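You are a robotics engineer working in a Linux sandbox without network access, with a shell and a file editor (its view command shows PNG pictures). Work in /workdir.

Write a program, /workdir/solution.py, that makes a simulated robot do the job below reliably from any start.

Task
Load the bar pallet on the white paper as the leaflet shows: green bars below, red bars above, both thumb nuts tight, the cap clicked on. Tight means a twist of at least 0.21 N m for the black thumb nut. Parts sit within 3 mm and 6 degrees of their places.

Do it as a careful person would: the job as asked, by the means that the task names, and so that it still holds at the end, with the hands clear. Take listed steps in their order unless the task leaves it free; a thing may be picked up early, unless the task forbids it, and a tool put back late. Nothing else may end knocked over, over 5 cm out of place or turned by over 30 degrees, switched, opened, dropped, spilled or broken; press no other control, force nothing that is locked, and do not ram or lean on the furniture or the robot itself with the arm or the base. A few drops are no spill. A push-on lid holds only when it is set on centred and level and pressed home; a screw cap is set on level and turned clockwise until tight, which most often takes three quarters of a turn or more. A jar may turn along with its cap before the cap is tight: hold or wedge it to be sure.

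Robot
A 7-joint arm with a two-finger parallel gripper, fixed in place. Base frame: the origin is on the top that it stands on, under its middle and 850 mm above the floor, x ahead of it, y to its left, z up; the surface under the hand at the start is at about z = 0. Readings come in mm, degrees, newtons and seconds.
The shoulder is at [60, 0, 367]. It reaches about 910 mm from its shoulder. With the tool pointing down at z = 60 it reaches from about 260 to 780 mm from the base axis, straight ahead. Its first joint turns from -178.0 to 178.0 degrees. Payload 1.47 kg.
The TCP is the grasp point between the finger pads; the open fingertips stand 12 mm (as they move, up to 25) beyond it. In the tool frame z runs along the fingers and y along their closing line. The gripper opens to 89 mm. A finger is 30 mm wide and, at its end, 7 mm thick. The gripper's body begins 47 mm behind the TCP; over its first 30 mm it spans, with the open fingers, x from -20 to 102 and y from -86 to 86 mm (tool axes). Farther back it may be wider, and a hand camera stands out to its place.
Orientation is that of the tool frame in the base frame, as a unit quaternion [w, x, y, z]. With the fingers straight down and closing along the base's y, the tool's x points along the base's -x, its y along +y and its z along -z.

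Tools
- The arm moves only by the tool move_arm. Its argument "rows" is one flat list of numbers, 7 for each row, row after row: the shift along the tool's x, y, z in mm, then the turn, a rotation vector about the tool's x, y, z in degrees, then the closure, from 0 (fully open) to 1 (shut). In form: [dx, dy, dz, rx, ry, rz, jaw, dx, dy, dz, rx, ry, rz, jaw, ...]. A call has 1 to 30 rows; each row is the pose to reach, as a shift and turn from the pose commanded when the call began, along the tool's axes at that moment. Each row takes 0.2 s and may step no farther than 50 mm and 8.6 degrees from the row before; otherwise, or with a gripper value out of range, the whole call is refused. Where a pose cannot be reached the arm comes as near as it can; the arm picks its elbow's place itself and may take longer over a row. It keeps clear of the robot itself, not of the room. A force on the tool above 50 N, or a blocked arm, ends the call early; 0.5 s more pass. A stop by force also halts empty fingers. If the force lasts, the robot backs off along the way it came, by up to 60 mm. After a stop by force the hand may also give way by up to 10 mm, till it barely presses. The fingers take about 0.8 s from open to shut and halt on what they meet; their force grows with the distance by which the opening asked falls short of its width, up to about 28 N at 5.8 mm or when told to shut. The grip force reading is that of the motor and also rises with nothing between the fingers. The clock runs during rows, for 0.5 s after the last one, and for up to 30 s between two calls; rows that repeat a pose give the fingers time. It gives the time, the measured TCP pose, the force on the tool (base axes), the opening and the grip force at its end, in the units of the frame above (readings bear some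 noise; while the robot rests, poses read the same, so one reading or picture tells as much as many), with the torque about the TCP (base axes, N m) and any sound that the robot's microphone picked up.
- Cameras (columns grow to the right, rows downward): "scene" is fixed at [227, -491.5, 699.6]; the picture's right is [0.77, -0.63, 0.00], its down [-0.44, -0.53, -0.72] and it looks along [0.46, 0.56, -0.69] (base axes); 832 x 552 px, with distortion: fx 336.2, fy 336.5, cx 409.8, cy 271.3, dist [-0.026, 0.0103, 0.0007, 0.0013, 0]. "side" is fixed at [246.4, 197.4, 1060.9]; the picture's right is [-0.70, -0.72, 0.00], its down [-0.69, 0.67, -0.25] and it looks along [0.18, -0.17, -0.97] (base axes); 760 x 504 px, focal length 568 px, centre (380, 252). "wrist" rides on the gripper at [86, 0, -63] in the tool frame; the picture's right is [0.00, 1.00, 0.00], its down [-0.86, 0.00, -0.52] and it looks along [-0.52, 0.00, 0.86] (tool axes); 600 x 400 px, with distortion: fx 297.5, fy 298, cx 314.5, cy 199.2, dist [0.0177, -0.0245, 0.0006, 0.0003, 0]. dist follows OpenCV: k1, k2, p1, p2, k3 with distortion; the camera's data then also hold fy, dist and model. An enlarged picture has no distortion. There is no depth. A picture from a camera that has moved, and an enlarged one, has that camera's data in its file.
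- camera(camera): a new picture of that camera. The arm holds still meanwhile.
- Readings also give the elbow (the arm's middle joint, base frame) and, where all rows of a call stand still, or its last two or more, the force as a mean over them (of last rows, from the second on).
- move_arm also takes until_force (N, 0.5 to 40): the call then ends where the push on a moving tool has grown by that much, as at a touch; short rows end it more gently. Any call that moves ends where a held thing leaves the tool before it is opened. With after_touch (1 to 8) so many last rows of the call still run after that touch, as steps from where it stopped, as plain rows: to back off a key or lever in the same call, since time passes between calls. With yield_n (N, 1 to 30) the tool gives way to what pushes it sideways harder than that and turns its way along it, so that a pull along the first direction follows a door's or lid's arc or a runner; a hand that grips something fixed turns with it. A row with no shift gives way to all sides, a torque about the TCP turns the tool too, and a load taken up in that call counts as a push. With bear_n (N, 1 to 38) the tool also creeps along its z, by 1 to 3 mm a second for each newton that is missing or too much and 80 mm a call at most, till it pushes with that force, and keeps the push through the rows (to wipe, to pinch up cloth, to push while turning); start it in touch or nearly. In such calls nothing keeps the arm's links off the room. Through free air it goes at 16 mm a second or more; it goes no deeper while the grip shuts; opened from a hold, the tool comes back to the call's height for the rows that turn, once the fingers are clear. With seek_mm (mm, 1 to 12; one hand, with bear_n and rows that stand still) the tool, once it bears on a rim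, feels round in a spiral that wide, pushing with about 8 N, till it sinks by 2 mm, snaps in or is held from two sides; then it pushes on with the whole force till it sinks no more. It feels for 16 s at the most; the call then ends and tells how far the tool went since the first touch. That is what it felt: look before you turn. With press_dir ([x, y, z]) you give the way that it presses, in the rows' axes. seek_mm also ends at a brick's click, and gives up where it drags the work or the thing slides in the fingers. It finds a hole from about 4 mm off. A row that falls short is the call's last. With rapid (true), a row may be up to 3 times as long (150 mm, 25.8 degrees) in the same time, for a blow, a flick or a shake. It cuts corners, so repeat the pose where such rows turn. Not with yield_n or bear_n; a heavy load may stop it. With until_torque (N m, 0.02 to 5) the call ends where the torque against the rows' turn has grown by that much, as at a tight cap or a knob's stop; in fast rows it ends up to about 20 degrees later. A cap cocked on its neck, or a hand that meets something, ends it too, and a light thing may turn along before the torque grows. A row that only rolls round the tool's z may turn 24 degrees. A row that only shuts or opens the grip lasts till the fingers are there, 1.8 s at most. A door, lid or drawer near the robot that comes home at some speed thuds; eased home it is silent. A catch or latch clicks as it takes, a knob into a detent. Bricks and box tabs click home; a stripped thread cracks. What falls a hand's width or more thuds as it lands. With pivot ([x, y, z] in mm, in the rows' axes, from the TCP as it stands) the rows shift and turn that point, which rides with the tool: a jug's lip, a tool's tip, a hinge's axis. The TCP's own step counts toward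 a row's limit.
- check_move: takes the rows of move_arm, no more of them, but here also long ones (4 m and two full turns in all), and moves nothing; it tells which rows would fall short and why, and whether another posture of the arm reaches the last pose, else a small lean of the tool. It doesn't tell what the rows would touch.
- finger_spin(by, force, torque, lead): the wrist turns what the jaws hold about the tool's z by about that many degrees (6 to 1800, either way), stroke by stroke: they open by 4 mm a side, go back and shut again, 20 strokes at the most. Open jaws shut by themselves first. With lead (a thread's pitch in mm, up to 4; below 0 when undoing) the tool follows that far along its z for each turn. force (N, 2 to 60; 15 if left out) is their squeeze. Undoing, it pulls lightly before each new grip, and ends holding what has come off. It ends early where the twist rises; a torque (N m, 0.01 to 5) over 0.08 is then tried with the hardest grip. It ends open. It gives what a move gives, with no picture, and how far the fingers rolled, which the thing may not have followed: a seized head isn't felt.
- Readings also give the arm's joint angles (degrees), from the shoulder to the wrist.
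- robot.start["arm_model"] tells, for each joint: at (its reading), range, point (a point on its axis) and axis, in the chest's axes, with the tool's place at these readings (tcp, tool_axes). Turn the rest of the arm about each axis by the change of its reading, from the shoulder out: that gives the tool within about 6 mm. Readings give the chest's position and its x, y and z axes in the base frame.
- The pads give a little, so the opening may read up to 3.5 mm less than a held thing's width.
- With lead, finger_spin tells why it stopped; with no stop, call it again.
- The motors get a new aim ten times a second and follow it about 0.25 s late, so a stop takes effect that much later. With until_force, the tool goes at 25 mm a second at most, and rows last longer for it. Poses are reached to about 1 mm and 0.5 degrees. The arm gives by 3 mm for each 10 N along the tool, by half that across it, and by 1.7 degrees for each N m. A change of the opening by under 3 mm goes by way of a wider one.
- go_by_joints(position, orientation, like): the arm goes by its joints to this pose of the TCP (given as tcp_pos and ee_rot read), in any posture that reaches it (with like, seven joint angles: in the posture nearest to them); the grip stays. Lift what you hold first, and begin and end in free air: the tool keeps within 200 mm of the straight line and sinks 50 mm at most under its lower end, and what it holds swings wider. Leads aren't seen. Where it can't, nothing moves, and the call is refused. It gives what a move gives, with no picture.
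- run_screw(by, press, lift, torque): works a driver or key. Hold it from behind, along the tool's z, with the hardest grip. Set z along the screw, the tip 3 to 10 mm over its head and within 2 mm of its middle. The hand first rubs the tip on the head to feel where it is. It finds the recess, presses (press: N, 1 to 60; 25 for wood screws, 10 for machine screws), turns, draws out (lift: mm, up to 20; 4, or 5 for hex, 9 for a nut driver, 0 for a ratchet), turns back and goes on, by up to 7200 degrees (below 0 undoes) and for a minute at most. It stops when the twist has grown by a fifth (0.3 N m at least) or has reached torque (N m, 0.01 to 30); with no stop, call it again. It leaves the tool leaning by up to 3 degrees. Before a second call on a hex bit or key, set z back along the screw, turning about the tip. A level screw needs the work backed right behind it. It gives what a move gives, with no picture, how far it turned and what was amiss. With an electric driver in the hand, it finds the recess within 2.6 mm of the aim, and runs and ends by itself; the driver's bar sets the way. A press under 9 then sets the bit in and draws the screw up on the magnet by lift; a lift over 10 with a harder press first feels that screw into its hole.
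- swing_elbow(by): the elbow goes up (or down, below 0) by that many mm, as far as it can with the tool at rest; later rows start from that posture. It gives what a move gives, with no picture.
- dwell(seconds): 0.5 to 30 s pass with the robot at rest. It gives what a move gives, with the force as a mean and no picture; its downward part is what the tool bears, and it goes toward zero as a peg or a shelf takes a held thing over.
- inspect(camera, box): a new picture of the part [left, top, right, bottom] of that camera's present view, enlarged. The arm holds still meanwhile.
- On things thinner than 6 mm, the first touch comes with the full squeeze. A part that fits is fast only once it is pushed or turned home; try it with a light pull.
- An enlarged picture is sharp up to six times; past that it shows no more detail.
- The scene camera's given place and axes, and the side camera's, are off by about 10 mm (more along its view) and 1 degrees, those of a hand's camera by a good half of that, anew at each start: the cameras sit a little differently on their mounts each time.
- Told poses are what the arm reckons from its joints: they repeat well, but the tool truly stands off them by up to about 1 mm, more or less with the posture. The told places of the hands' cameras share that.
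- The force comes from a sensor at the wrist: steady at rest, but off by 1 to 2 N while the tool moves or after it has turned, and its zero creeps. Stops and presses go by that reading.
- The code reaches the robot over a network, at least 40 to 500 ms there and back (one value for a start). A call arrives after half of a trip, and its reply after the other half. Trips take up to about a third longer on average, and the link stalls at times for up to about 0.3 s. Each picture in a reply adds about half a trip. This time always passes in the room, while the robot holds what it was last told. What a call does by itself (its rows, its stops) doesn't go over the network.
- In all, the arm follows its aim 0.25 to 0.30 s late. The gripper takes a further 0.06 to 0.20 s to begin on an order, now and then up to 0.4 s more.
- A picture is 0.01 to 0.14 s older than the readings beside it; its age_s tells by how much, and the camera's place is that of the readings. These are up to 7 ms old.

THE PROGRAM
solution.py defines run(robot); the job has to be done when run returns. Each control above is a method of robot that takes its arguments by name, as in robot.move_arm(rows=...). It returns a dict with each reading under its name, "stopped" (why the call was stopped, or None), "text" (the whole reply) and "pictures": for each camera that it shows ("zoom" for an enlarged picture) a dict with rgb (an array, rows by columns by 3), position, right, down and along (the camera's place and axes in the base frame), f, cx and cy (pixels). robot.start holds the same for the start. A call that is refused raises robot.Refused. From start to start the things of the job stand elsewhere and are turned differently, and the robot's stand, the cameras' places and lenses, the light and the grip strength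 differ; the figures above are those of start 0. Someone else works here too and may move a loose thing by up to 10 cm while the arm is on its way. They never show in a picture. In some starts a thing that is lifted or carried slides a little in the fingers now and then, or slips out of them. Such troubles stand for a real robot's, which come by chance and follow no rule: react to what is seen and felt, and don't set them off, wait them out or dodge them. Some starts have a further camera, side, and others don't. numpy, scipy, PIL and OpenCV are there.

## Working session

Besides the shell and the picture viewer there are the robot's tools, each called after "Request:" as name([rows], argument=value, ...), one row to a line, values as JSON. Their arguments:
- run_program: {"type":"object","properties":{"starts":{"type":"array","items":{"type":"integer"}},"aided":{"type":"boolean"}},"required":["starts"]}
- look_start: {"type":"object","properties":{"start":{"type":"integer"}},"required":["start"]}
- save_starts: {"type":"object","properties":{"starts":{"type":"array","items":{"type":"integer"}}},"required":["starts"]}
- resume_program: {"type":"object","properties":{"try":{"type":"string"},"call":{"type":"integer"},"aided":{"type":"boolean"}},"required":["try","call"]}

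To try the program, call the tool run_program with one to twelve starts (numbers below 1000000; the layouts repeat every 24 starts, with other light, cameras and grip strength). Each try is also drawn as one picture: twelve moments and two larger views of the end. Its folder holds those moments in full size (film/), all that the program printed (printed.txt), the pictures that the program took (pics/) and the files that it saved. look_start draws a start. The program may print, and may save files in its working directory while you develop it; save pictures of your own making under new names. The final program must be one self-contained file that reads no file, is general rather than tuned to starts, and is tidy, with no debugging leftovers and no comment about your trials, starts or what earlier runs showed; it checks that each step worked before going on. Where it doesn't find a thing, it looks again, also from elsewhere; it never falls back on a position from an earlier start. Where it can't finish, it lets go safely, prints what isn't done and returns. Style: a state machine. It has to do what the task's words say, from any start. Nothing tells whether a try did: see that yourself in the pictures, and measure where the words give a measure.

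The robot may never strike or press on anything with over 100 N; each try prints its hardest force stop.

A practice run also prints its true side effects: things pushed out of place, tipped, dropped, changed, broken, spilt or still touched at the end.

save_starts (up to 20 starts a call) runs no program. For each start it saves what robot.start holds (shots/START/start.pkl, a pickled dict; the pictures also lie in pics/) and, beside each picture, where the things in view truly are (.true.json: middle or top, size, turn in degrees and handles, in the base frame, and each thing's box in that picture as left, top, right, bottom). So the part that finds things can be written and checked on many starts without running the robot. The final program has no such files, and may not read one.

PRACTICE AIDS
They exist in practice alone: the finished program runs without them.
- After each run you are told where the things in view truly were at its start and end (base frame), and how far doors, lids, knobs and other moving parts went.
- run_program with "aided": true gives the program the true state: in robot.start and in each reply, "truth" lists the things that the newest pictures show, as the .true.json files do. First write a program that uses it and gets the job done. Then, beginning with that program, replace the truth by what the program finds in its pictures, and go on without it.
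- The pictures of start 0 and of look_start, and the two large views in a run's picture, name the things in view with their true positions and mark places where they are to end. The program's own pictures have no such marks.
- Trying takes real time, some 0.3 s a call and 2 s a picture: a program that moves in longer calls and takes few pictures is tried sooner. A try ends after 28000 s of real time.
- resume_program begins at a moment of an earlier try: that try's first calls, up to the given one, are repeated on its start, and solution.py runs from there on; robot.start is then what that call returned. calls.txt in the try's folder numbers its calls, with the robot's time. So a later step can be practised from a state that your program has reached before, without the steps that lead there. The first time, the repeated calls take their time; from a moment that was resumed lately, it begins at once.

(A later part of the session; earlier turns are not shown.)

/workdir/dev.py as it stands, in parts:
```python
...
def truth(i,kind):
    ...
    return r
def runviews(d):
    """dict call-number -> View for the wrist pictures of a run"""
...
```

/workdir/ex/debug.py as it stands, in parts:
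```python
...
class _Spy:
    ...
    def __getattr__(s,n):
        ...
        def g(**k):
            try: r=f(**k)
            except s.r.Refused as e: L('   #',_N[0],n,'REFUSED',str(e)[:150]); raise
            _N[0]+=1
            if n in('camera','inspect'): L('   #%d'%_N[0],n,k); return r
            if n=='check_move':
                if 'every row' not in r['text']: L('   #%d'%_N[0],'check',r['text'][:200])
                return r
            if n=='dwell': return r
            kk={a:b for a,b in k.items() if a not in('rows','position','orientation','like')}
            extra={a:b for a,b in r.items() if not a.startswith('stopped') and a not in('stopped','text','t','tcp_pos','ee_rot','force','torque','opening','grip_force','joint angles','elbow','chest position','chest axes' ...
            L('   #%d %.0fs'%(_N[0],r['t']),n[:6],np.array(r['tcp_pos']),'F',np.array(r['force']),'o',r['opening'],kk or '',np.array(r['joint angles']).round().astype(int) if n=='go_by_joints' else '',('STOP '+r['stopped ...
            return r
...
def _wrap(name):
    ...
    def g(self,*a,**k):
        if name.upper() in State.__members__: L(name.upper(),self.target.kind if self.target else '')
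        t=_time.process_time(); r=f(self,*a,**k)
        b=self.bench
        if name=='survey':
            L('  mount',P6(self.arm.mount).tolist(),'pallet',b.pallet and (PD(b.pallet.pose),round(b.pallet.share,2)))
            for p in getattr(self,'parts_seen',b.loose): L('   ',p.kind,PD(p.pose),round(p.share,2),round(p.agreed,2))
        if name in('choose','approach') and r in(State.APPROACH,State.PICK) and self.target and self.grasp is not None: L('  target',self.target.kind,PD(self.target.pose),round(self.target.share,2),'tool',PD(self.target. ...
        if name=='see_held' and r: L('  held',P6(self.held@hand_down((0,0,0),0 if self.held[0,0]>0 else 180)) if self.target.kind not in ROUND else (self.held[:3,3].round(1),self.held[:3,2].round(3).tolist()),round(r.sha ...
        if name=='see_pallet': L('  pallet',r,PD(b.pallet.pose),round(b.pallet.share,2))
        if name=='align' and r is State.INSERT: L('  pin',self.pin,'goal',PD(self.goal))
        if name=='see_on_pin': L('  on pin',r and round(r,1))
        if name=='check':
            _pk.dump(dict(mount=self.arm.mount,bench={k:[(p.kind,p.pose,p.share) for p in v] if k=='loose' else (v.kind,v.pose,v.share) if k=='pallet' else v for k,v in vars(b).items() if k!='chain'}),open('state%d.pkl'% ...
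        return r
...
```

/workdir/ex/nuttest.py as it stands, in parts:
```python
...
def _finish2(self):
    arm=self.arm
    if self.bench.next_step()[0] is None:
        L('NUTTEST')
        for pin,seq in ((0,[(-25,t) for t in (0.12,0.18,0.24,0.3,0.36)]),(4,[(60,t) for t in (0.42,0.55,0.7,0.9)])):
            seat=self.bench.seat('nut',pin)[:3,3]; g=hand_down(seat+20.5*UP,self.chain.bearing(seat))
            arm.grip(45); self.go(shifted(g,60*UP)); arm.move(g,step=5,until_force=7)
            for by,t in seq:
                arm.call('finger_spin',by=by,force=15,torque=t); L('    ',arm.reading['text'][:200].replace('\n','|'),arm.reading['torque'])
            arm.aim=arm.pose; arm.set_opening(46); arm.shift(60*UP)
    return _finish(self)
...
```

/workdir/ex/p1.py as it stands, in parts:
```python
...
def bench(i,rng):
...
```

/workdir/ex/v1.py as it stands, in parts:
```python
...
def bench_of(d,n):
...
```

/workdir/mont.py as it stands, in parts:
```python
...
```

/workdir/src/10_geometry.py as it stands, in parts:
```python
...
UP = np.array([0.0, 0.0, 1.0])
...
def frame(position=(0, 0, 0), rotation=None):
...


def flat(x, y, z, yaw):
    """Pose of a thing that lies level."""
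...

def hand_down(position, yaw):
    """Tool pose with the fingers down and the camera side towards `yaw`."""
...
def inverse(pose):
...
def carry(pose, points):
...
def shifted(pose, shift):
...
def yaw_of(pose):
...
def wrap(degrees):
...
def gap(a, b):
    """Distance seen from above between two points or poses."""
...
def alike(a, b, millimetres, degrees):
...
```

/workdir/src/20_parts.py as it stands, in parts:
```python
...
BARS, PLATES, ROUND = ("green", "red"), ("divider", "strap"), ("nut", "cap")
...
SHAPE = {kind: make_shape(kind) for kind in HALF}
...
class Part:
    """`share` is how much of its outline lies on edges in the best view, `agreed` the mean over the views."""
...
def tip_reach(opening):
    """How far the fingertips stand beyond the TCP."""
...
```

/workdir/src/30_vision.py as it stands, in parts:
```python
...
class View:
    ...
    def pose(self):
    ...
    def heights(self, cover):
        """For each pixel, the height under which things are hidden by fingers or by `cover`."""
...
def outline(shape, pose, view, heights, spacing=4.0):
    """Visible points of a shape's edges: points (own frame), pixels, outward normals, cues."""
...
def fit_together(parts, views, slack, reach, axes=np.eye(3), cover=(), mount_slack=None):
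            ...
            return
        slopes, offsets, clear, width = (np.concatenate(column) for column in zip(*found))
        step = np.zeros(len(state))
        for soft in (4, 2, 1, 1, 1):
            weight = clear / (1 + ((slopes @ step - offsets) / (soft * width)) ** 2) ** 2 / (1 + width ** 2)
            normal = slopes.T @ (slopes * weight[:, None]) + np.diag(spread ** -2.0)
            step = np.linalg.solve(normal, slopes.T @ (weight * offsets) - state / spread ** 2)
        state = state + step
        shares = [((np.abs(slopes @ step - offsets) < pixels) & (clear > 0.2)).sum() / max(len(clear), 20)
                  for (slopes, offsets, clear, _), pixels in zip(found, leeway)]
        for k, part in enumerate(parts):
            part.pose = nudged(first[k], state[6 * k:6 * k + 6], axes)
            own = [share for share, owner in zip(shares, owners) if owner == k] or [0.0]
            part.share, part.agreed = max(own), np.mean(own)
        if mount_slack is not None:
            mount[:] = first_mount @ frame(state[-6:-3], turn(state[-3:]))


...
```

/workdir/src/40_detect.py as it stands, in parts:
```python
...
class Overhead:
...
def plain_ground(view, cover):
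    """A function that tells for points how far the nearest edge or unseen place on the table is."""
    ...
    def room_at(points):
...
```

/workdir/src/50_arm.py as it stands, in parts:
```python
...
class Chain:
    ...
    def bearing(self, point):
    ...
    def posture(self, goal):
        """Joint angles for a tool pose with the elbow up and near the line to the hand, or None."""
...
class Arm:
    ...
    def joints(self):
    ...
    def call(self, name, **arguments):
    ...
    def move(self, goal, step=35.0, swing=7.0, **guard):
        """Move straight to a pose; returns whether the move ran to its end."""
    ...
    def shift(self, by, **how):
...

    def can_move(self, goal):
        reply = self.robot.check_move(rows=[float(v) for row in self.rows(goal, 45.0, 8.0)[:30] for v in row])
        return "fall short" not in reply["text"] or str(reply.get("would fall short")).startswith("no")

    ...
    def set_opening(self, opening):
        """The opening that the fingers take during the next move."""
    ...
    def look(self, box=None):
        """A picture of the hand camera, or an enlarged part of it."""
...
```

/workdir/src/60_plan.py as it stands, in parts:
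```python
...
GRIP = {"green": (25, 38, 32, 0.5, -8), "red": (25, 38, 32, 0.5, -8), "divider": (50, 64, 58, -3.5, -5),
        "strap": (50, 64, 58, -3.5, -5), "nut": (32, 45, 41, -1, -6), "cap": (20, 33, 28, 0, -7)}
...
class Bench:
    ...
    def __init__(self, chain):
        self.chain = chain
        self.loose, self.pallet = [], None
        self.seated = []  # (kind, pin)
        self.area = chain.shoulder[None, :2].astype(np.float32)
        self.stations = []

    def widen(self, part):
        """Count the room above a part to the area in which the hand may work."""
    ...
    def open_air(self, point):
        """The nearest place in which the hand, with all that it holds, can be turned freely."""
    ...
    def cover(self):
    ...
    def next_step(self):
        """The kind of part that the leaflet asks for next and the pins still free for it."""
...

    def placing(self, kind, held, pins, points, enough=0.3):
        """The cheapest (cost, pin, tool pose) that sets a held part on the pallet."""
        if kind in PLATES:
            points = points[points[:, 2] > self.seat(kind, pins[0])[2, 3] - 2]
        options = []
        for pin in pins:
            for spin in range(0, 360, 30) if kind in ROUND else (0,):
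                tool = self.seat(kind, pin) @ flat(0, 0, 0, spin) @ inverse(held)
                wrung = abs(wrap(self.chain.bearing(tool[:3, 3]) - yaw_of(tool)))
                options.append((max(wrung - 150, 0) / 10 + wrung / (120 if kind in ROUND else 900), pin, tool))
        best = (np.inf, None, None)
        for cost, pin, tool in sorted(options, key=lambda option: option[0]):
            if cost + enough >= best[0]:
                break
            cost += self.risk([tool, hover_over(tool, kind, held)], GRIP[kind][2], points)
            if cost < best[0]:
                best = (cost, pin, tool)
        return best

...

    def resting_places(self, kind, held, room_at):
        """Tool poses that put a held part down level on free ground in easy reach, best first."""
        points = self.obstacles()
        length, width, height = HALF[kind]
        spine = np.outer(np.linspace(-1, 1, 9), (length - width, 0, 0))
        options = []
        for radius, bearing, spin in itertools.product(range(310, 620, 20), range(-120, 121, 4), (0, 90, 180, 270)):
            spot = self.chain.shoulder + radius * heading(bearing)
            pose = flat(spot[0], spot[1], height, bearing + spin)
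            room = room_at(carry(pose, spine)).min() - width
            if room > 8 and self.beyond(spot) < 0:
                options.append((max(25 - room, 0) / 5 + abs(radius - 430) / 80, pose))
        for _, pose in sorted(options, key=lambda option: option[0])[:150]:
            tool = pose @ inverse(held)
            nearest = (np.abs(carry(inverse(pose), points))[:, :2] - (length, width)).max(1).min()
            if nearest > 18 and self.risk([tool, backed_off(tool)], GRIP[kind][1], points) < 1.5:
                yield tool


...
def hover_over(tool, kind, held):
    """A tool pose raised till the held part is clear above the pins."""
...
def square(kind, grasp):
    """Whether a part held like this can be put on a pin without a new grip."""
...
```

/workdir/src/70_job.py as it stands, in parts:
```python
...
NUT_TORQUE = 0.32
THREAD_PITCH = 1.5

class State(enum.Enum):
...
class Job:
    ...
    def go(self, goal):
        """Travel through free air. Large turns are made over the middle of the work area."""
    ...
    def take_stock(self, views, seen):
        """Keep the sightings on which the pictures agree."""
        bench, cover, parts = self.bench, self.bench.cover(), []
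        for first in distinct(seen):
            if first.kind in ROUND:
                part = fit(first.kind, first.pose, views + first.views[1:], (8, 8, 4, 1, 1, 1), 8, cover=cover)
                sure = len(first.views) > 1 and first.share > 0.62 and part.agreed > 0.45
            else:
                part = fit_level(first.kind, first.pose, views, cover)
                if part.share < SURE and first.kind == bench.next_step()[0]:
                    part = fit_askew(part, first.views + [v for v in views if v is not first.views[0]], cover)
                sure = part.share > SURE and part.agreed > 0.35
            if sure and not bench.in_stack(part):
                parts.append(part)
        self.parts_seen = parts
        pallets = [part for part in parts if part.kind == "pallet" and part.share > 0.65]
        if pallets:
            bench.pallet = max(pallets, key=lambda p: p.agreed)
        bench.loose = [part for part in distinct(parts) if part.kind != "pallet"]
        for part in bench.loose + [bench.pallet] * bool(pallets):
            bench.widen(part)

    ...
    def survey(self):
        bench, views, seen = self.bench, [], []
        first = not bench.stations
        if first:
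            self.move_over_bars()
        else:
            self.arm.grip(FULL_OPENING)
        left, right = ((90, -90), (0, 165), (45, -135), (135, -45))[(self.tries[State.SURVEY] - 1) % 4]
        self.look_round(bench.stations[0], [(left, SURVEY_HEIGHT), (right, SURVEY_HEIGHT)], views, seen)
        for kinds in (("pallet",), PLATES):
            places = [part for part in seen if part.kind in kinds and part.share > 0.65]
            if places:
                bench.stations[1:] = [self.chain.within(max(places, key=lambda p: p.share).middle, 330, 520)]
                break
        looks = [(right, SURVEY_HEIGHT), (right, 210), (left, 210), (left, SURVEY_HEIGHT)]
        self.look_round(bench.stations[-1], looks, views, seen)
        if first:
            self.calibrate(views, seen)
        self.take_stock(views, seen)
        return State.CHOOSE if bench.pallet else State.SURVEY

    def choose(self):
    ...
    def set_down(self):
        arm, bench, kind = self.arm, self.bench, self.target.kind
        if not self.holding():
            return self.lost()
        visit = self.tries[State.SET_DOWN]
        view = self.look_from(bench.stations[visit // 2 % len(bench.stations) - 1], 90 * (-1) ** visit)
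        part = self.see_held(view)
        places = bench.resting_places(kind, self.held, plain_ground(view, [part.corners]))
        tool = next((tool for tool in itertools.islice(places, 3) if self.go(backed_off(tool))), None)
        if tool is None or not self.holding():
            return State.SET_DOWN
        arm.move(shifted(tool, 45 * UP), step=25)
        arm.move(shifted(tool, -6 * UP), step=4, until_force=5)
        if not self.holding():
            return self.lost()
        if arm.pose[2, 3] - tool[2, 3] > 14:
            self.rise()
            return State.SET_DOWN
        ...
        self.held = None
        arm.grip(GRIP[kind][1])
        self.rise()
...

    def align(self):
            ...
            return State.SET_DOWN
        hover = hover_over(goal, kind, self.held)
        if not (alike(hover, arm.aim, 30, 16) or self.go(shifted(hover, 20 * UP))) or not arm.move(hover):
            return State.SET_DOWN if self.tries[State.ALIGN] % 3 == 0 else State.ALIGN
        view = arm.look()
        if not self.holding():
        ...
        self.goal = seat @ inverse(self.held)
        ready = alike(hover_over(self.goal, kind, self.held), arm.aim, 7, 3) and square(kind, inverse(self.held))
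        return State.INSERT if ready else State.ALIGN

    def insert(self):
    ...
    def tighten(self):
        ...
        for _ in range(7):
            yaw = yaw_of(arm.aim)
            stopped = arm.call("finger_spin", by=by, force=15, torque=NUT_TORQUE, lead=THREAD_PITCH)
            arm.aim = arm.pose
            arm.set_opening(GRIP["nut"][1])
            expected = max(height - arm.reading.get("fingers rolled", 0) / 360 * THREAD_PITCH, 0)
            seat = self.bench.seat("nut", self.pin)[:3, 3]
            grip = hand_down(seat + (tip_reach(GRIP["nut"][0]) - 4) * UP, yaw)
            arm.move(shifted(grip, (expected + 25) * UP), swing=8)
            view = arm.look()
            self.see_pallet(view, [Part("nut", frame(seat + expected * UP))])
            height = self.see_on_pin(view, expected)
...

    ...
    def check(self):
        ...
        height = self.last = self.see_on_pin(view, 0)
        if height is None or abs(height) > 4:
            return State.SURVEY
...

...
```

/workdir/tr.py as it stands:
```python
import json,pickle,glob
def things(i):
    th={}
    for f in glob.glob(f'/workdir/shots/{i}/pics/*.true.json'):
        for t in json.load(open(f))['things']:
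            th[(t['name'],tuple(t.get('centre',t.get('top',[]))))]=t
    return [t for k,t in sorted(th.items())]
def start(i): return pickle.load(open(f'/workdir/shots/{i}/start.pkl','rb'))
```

```bash
cd /workdir && sed -n '86,94p;149,156p;182,189p;275,282p' runs/011_start4/log.txt | cut -c1-130; echo; sed -n '100,163p' runs/011_start13/log.txt | cut -c1-135
```

```text
  pin 2 goal [200.5 452.3  47.2] y0.2 t0.1
INSERT green
   #61 94s move_a [200.5 452.  129.4] F [-0.4  0.3 -1.5] o 24.8    
   #62 96s move_a [200.8 452.9 127.3] F [ 0.2 -0.7  0.4] o 24.8 {'until_force': 7}  STOP stopped in row 3: the force on the tool c
   #63 104s move_a [203.3 452.2  49.6] F [ 0.4 -0.5 -1.9] o 24.8 {'bear_n': 9, 'seek_mm': 4, 'press_dir': [-0.0025166203354007673,
   #64 105s move_a [202.9 452.4  51.4] F [ 0.1 -0.2 -1.7] o 24.8    
   #65 106s move_a [202.5 452.4  49.4] F [ 0.6 -0.5 -1.1] o 24.8 {'until_force': 10}  STOP stopped in row 2: the force on the tool
CHECK green
   #66 108s move_a [202.4 452.6  49.4] F [-0.3  0.3  0.3] o 32.0    
  pin 0 goal [203.5 369.9  48.9] y0.0 t0.0
INSERT green
   #106 169s move_a [203.5 369.3 134.5] F [ 0.   0.4 -1.8] o 24.8    
   #107 171s move_a [203.8 370.  113.4] F [ 0.2 -0.2 -1.4] o 24.8 {'until_force': 7}  STOP stopped in row 7: the force on the tool
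   #108 180s move_a [204.5 369.5  49.3] F [-0.3 -1.1  0.6] o 24.8 {'bear_n': 9, 'seek_mm': 2, 'press_dir': [-0.0002343751874697562
   #109 181s move_a [204.4 369.3  51.4] F [ 0.   0.  -1.6] o 24.8    
   #110 182s move_a [204.1 369.9  49.4] F [ 0.1 -1.2  0.7] o 24.8 {'until_force': 10}  STOP stopped in row 2: the force on the too
CHECK green
  pin 4 goal [197.9 533.4  49.5] y0.4 t8.0
INSERT green
   #130 210s move_a [198.1 533.8 135.2] F [ 0.6 -0.1 -1.3] o 24.8    
   #131 212s move_a [198.6 534.1 113.3] F [0.2 0.7 0. ] o 24.8 {'until_force': 7}  STOP stopped in row 7: the force on the tool ch
   #132 220s move_a [199.5 532.2  49.7] F [-0.1 -0.7  0.2] o 24.8 {'bear_n': 9, 'seek_mm': 2, 'press_dir': [0.13917001362866716, -
   #133 221s move_a [199.2 532.4  50.8] F [-0.5  0.1 -1.9] o 24.8    
   #134 222s move_a [199.5 533.5  49.8] F [0.8 0.6 0.1] o 24.8 {'until_force': 10}  STOP stopped in row 2: the force on the tool c
CHECK green
  pin 0 goal [205.8 371.2  83.8] y0.3 t0.0
INSERT red
   #196 314s move_a [206.2 371.8 136.9] F [ 2.6  0.2 -0.7] o 24.8    
   #197 316s move_a [206.1 371.7 115.1] F [-0.3 -0.5 -0.3] o 24.8 {'until_force': 7}  STOP stopped in row 7: the force on the tool
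   #198 323s move_a [205.7 369.9  84. ] F [-0.4 -0.1  0.5] o 24.8 {'bear_n': 9, 'seek_mm': 2, 'press_dir': [-0.0002306537032177984
   #199 324s move_a [205.7 369.9  85.5] F [-0.3 -0.1 -1.8] o 24.8    
   #200 325s move_a [206.3 370.8  84.1] F [ 0.   0.6 -0.4] o 24.8 {'until_force': 10}  STOP stopped in row 2: the force on the too
CHECK red

CHOOSE green
  target green [214.2 159.3  16.3] y-179.8 t0.7 0.68 tool [200.3 159.   41.8] y0.2 t0.7 cpu 1.1
APPROACH green
   #70 107s go_by_ [201.6 304.2 164.7] F [-0.5  0.2  0.2] o 32.4  [ 44  -8  22 156   6  31  57]  
   # 70 go_by_joints REFUSED it found no way there; nothing moved
CHOOSE green
  target green [214.2 159.3  16.3] y-179.8 t0.7 0.68 tool [181.8 158.9  41.6] y0.3 t8.2 cpu 5.6
APPROACH green
   #71 114s go_by_ [199.2 157.3 165.2] F [0.  0.1 0.3] o 32.4  [ 43 -32   1 175  10  43  36]  
   #73 camera {'camera': 'wrist'}
  target green [213.8 159.6  15.1] y-179.8 t0.0 0.75 tool [181.3 159.5  40.2] y0.2 t8.0 cpu 2.5
PICK green
   #74 120s move_a [187.  159.4  81.3] F [-0.5  0.4  0.2] o 38.3    
   #76 122s move_a [181.6 159.7  40.6] F [ 0.4 -0.3  0.2] o 38.3 {'until_force': 7}   
   #77 123s move_a [181.5 159.6  40.6] F [ 0.2 -0.2  0. ] o 24.8    
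   #78 124s move_a [185.6 159.3  70. ] F [ 0.4  0.4 -1.7] o 24.8    
   #79 126s move_a [198.9 159.1 164.9] F [ 0.3 -0.1 -1.8] o 24.8    
ALIGN green
   #80 127s go_by_ [263.  207.1 200.4] F [ 0.  -0.4 -1.6] o 24.8  [ 46 -23   0 163   0  41  40]  
   #81 130s go_by_ [249.3 489.8 165.9] F [ 0.2 -0.1 -2.4] o 24.8  [ 69  22   2 118 -14  38 -99]  
   #82 131s move_a [249.7 490.  146.2] F [ 0.5 -0.4 -2.5] o 24.8    
   #84 camera {'camera': 'wrist'}
  held [35.9 -1.  19.2 -0.   8.1 -0. ] 1.0
  pallet True [217.8 448.3  -0.4] y90.4 t0.1 0.76
  pin 3 goal [250.3 490.5  48.1] y-179.7 t8.1
INSERT green
   #85 134s move_a [250.6 490.2 119.2] F [ 0.7 -0.6 -2.2] o 24.8    
   #86 138s move_a [250.7 490.9  48.5] F [-0.7 -0.3 -0.1] o 24.8 {'until_force': 7}  STOP stopped in row 16: the force on the tool chan
CHECK green
   #87 139s move_a [250.8 491.2  48.7] F [0.3 0.6 0. ] o 32.1    
   #88 141s move_a [250.4 490.8 165.5] F [ 0.1 -0.3 -0.1] o 32.4    
   #90 camera {'camera': 'wrist'}
  pallet True [217.7 448.3  -0.4] y90.4 t0.1 0.8
  on pin 1.2
CHOOSE green
  target green [214.  109.2  15.2] y178.2 t0.3 0.89 tool [253.4 107.9  40.4] y178.3 t7.9 cpu 3.3
APPROACH green
   #91 147s go_by_ [260.7 298.1 165.2] F [-0.4  0.3  0.4] o 32.4  [  50   -3    6  151    1   31 -124]  
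   #92 149s go_by_ [270.3 106.2 164.9] F [-0.2  0.2  0.2] o 32.4  [  26  -24   -2  169    5   42 -158]  
   #94 camera {'camera': 'wrist'}
  target green [214.2 109.3  12.6] y178.1 t0.1 0.62 tool [253.7 108.   37.7] y178.1 t8.1 cpu 2.4
PICK green
   #95 154s move_a [259.9 107.5  79. ] F [0.1 0.3 0.4] o 38.3    
   #97 156s move_a [253.5 107.9  37.6] F [ 0.2 -0.1 -0.3] o 38.3 {'until_force': 7}   
   #98 157s move_a [253.5 107.9  37.8] F [-0.2  0.7 -0.2] o 24.8    
   #99 158s move_a [256.7 107.1  67.3] F [ 0.   0.3 -1.9] o 24.8    
   #100 160s move_a [271.8 107.  164.8] F [ 0.2 -0.1 -1.9] o 24.8    
ALIGN green
   #101 161s go_by_ [263.5 319.1 165.5] F [ 0.3  0.3 -1.9] o 24.8  [  41    3   13  143    9   39 -132]  
   #102 164s go_by_ [256.8 530.1 165.4] F [ 0.2  0.  -1.8] o 24.8  [  68   32   -1  101   10   51 -120]  
   #103 164s move_a [257.4 530.  145.8] F [-0.2  0.3 -2.2] o 24.8    
   #105 camera {'camera': 'wrist'}
  held [36.8 -0.7 26.5 -0.  -8.  -0. ] 1.0
  pallet True [217.4 448.4  -0.4] y90.4 t0.1 0.83
  pin 4 goal [257.  531.5  45.1] y-179.6 t8.0
INSERT green
   #106 167s move_a [257.1 530.8 130.9] F [ 0.   0.  -1.9] o 24.8    
   #107 172s move_a [257.1 532.   45.4] F [-0.5 -0.8  0.1] o 24.8 {'until_force': 7}  STOP stopped in row 19: the force on the tool cha
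CHECK green
   #108 173s move_a [257.2 532.2  45.5] F [ 0.   0.7 -0.1] o 32.1    
   #109 175s move_a [257.1 531.5 165.3] F [ 0.   0.1 -0.2] o 32.1    
   #111 camera {'camera': 'wrist'}
  pallet True [217.8 448.2  -0.4] y90.3 t0.1 0.88
  on pin 3.6
```

```bash
cd /workdir && cat ex/p1.py | head -50; python3 - <<'E'
exec(open('/workdir/dev.py').read())
for i in range(24):
    T=things(i); p=[t for t in T if t['name']=='bar pallet']; pa=[t for t in T if 'paper' in t['name']]
    d=[t for t in T if t['name']=='yellow divider'][0]
    c=truth(i,'pallet')[0]; yaw=p[0]['yaw'] if p else d['yaw']
    P=flat(c[0],c[1],0,yaw); r=[round(gap(carry(P,(x,y,0)),(60,0))) for x,y in((-82,14),(-82,-14),(82,14),(82,-14))]
    print(i,np.round(c),round(yaw),r,{k:v for k,v in p[0].items() if k not in('name','centre','yaw','box','size')} if p else '', [(np.round(t.get('centre',t.get('top'))),t.get('size')) for t in pa])
E
```

```text
import sys; sys.path.insert(0,'/workdir')
from dev import *
def bench(i,rng):
    ch=Chain(start(i)); b=Bench(ch); T=things(i)
    for t in T:
        for k,n in KN.items():
            if t['name']==n and k!='pallet':
                yaw=t['yaw']+(90+180*rng.integers(2) if k in BARS else 180*rng.integers(2))
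                b.loose.append(Part(k,flat(*t['centre'][:2],t['foot_top_z'][0]+HALF[k][2] if t['tilt']==0 else t['centre'][2],yaw)))
    d=[t for t in T if t['name']=='yellow divider'][0]
    c=truth(i,'pallet')[0]
    b.pallet=Part('pallet',flat(c[0],c[1],0,d['yaw']+180*rng.integers(2)))
    for p in b.loose+[b.pallet]: b.widen(p)
    return b
if __name__=='__main__':
  for i in map(int,sys.argv[1:]):
    b=bench(i,np.random.default_rng(i)); line=''; t0=time.time()
    while True:
        kind,pins=b.next_step()
        if kind is None: break
        opts=[(b.plan(p,np.eye(4),[]),p) for p in b.loose if p.kind==kind]
        (cost,g),p=min(opts,key=lambda o:o[0][0])
        if g is None: line+=' %s:FAIL(r%d)'%(kind[0],b.chain.radius(p.middle)); pin=pins[0]
        else:
            c,pin,tool=b.placing(kind,inverse(g),pins,b.obstacles()) if square(kind,g) else (99,None,None)
            line+=' %s%.0f'%(kind[0],cost)
            if cost>1.5: line+='(r%d x%d p%d ro%d%s)'%(b.chain.radius(p.middle),(g@[0,0,24.8,1])[0],round(np.degrees(np.arcsin(g[2,0]))),round(np.degrees(np.arcsin(g[2,1]))),' ST' if c>7 else '')
            if pin is None: pin=pins[0]
        b.loose.remove(p); b.seated.append((kind,pin))
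    print(i,round(time.time()-t0),line,flush=True)
0 [474. 166.  46.] -135 [527, 518, 379, 366] {'tilt': 0, 'foot_top_z': [0.0, 92.0]} []
1 [230. 194.   0.] -91 [333, 318, 214, 191]  []
2 [223. 337.   0.] -91 [455, 446, 310, 295]  []
3 [218. 252.   0.] -90 [376, 364, 242, 223]  []
4 [218. 452.   0.] -90 [561, 553, 408, 397]  []
5 [474. 166.  46.] -135 [527, 518, 379, 366] {'tilt': 0, 'foot_top_z': [0.0, 92.0]} []
6 [335. 104.  49.] -48 [289, 261, 344, 321] {'tilt': 123, 'foot_top_z': [-37.0, 135.0]} []
7 [218. 352.  46.] -90 [467, 457, 320, 306] {'tilt': 0, 'foot_top_z': [0.0, 92.0]} []
8 [322. 115.  53.] -55 [296, 268, 325, 300] {'tilt': 123, 'foot_top_z': [-43.0, 150.0]} []
9 [ 452. -218.   46.] 180 [528, 516, 387, 371] {'tilt': 0, 'foot_top_z': [0.0, 92.0]} []
10 [ 452. -218.    0.] -180 [528, 516, 387, 371]  []
11 [474. 157.   0.] -135 [524, 514, 377, 363]  []
12 [188. 120.   0.] -45 [204, 179, 208, 183]  []
13 [218. 452.  46.] -90 [561, 553, 408, 397] {'tilt': 0, 'foot_top_z': [0.0, 92.0]} []
14 [332.  24.  46.] -135 [347, 333, 228, 206] {'tilt': 0, 'foot_top_z': [0.0, 92.0]} []
15 [218. 252.   0.] -90 [376, 364, 242, 223]  []
16 [189. 121.   0.] -45 [205, 180, 210, 185]  []
17 [218. 352.   0.] -90 [467, 457, 320, 306]  []
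18 [218. 252.   0.] -90 [376, 364, 242, 223]  []
19 [474. 165.   0.] -135 [527, 518, 379, 366]  []
20 [218. 452.   0.] -90 [561, 553, 408, 397]  []
21 [318.  89.  53.] -36 [249, 222, 337, 317] {'tilt': 123, 'foot_top_z': [-43.0, 149.0]} []
22 [ 452. -218.   46.] 180 [528, 516, 387, 371] {'tilt': 0, 'foot_top_z': [0.0, 92.0]} []
23 [229. 446.   0.] -88 [558, 549, 409, 396]  []
```

```bash
cd /workdir && cat > ex/v2.py <<'E'
import sys; sys.path.insert(0,'/workdir'); sys.path.insert(0,'/workdir/ex')
from v1 import *
import re
for d in ('runs/011_start2','runs/011_start13','runs/011_start4'):
    V=runviews(d); st=sorted(int(f.split('state')[1][:-4]) for f in glob.glob(d+'/state*.pkl')); out=[]
    for n,v in V.items():
        prev=[s for s in st if s<n] 
        if not prev or n>335 or v.focal[0]>400: continue
        b=bench_of(d,prev[-1])
        if gap(v.tool,b.pallet.pose)>120: continue
        kind,pins=b.next_step(); cover=b.cover()
        if v.opening<GRIP[kind][0]+3: cover=cover+[Part(kind,v.tool@frame((-14*(kind in BARS),0,22),np.diag([1,-1,-1.]))).corners]
        pts=outline(SHAPE['pallet'],b.pallet.pose,v,v.heights(cover))
        out.append('%s%d/%d'%(kind[0],len(pts[0]),(pts[3]=='any').sum()))
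    print(d,' '.join(out))
E
python3 ex/v2.py
```

```text
runs/011_start2 g340/108 g355/113 g309/103 g337/99 g239/108 g279/119 g282/122 g296/112 d58/0 d239/101 r225/98 r230/103 r195/83 r243/110 r225/96 r236/103 r201/79 r204/85 r148/48 r180/69 s13/0 s10/0 s11/0 s0/0 s6/0 s2/0 s5/0
runs/011_start13 g340/108 g353/113 g247/141 g259/137 g302/100 g348/104 g267/96 g275/83 d64/0 d262/95 r224/97 r236/103 r203/87 r245/113 r203/80 r213/91 r210/83 r223/93 r147/45 r178/67 s10/0 s19/0 s17/0 s6/0 s6/0
runs/011_start4 g327/100 g336/108 g294/101 g301/103 g293/100 g326/117 g141/87 g178/106 d74/0 d253/91 r218/97 r224/101 r204/87 r234/108 r207/89 r211/94 r202/79 r211/89 r152/58 r177/74 s15/0 s91/73 n89/24 n105/37
```

```bash
cd /workdir && python3 - <<'E'
def sub(f,a,b,n=1):
    s=open(f).read(); assert s.count(a)>=1,(f,a); open(f,'w').write(s.replace(a,b) if n==0 else s.replace(a,b,n))
open('/workdir/ex/sub.py','w').write('''def sub(f,a,b,n=1):
    f='/workdir/src/'+f; s=open(f).read(); assert s.count(a)>=1,(f,a); assert n==0 or s.count(a)==1,('many',f,a); open(f,'w').write(s.replace(a,b))
''')
exec(open('/workdir/ex/sub.py').read())
sub('30_vision.py','''        shares = [((np.abs(slopes @ step - offsets) < pixels) & (clear > 0.2)).sum() / max(len(clear), 20)
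                  for (slopes, offsets, clear, _), pixels in zip(found, leeway)]
''','''        shares = [((np.abs(slopes @ step - offsets) < pixels) & (clear > 0.2)).sum()
                  / max(len(clear), 80 if parts[k].kind == "pallet" else 20)
                  for (slopes, offsets, clear, _), pixels, k in zip(found, leeway, owners)]
''')
sub('50_arm.py','''    def can_move(self, goal):''','''    def unwind(self, angle):
        """Roll the hand till the last joint stands at an angle."""
        part = (angle - self.joints[6]) / 2
        for _ in range(2):
            self.move(self.aim @ flat(0, 0, 0, part), swing=20)

    def can_move(self, goal):''')
sub('60_plan.py','''                wrung = abs(wrap(self.chain.bearing(tool[:3, 3]) - yaw_of(tool)))
''','''                wrung = abs(wrap(self.chain.bearing(tool[:3, 3]) - yaw_of(tool)) - (WOUND if kind == "nut" else 0))
''')
sub('60_plan.py','''BULK = ''','''WOUND = -80.0  # the last joint's angle from which a nut's strokes have room
BULK = ''')
sub('60_plan.py','''        self.stations = []
''','''        self.stations = []
        self.grounds = []  # how much free table there is round a point, by earlier pictures
''')
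sub('60_plan.py','''    def resting_places(self, kind, held, room_at):''','''    def resting_places(self, kind, held, grounds):''')
sub('60_plan.py','''            room = room_at(carry(pose, spine)).min() - width
''','''            room = np.max([room_at(carry(pose, spine)) for room_at in grounds], 0).min() - width
''')
sub('70_job.py','''        places = bench.resting_places(kind, self.held, plain_ground(view, [part.corners]))
''','''        places = bench.resting_places(kind, self.held, bench.grounds + [plain_ground(view, [part.corners])])
''')
sub('70_job.py','''        self.take_stock(views, seen)
''','''        self.take_stock(views, seen)
        bench.grounds = [plain_ground(view, []) for view in views]
''')
sub('70_job.py','''        pallets = [part for part in parts if part.kind == "pallet" and part.share > 0.65]
''','''        pallets = [part for part in parts if part.kind == "pallet" and part.share > 0.65
                   and not (bench.pallet and gap(part.pose, bench.pallet.pose) > 150)]
''')
sub('70_job.py','''        hover = hover_over(goal, kind, self.held)
        if not (alike''','''        hover = hover_over(goal, kind, self.held)
        if kind in PLATES:
            hover = bench.beside(hover)
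        if not (alike''')
sub('70_job.py','''        ready = alike(hover_over(self.goal, kind, self.held), arm.aim, 7, 3) and square(kind, inverse(self.held))
        return State.INSERT if ready else State.ALIGN
''','''        if not (alike(self.goal, goal, 7, 3) and square(kind, inverse(self.held))):
            return State.ALIGN
        return State.INSERT if kind not in PLATES or arm.move(hover_over(self.goal, kind, self.held)) else State.ALIGN
''')
sub('60_plan.py','''    def placing(self''','''    def beside(self, tool):
        """A pose next to one over the pallet, from which the camera sees the pins past a held plate."""
        sides = [shifted(tool, side * self.pallet.pose[:3, 1] + 10 * UP) for side in (70, -70)]
        return min(sides, key=lambda side: (self.chain.posture(side) is None, gap(side, self.open_air(side[:3, 3]))))

    def placing(self''')
sub('70_job.py','''            yaw = yaw_of(arm.aim)
            stopped = arm.call("finger_spin", by=by, force=15, torque=NUT_TORQUE, lead=THREAD_PITCH)
            arm.aim = arm.pose
            arm.set_opening(GRIP["nut"][1])
            expected = max(height - arm.reading.get("fingers rolled", 0) / 360 * THREAD_PITCH, 0)
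            seat = self.bench.seat("nut", self.pin)[:3, 3]
            grip = hand_down(seat + (tip_reach(GRIP["nut"][0]) - 4) * UP, yaw)
            arm.move(shifted(grip, (expected + 25) * UP), swing=8)
            view = arm.look()
''','''            yaw, roll = yaw_of(arm.aim), arm.joints[6]
            stopped = arm.call("finger_spin", by=by, force=15, torque=NUT_TORQUE, lead=THREAD_PITCH)
            expected = max(height - arm.reading.get("fingers rolled", 0) / 360 * THREAD_PITCH, 0)
            arm.aim = arm.pose
            if arm.opening < GRIP["nut"][1] - 2:
                arm.grip(GRIP["nut"][1])
            arm.set_opening(GRIP["nut"][1])
            arm.unwind(roll)
            arm.shift(25 * UP)
            seat = self.bench.seat("nut", self.pin)[:3, 3]
            grip = hand_down(seat + (tip_reach(GRIP["nut"][0]) - 4) * UP, yaw)
            self.go(shifted(grip, (expected + 28) * UP))
            view = arm.look()
''')
sub('70_job.py','THREAD_PITCH = 1.5','THREAD_PITCH = 1.7')
sub('70_job.py','if height is None or abs(height) > 4:','if height is None or abs(height) > (3 if kind in ROUND else 7):')
s=open('/workdir/ex/debug.py').read()
s=s.replace("if n=='go_by_joints' else ''","if n in('go_by_joints','finger_spin') else ''").replace("if k!='chain'","if k not in('chain','grounds')").replace("'position','orientation','like')","'position','orientation','like','press_dir')").replace("'STOP '+r['stopped'][:110]","'STOP '+r['stopped'].replace('the force on the tool changed by as much as was asked; the commanded pose now lies on the ro','touch')[:70]").replace("'truth','mean force'","'truth','stops so far','mean force'")
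open('/workdir/ex/debug.py','w').write(s)
E
sed -i "s/g=hand_down(seat+20.5\*UP,self.chain.bearing(seat))/g=hand_down(seat+20.5*UP,self.chain.bearing(seat)+(60 if pin else 0))/" ex/nuttest.py
./build.sh ex/nuttest.py
```

```text
1639 solution.py
```

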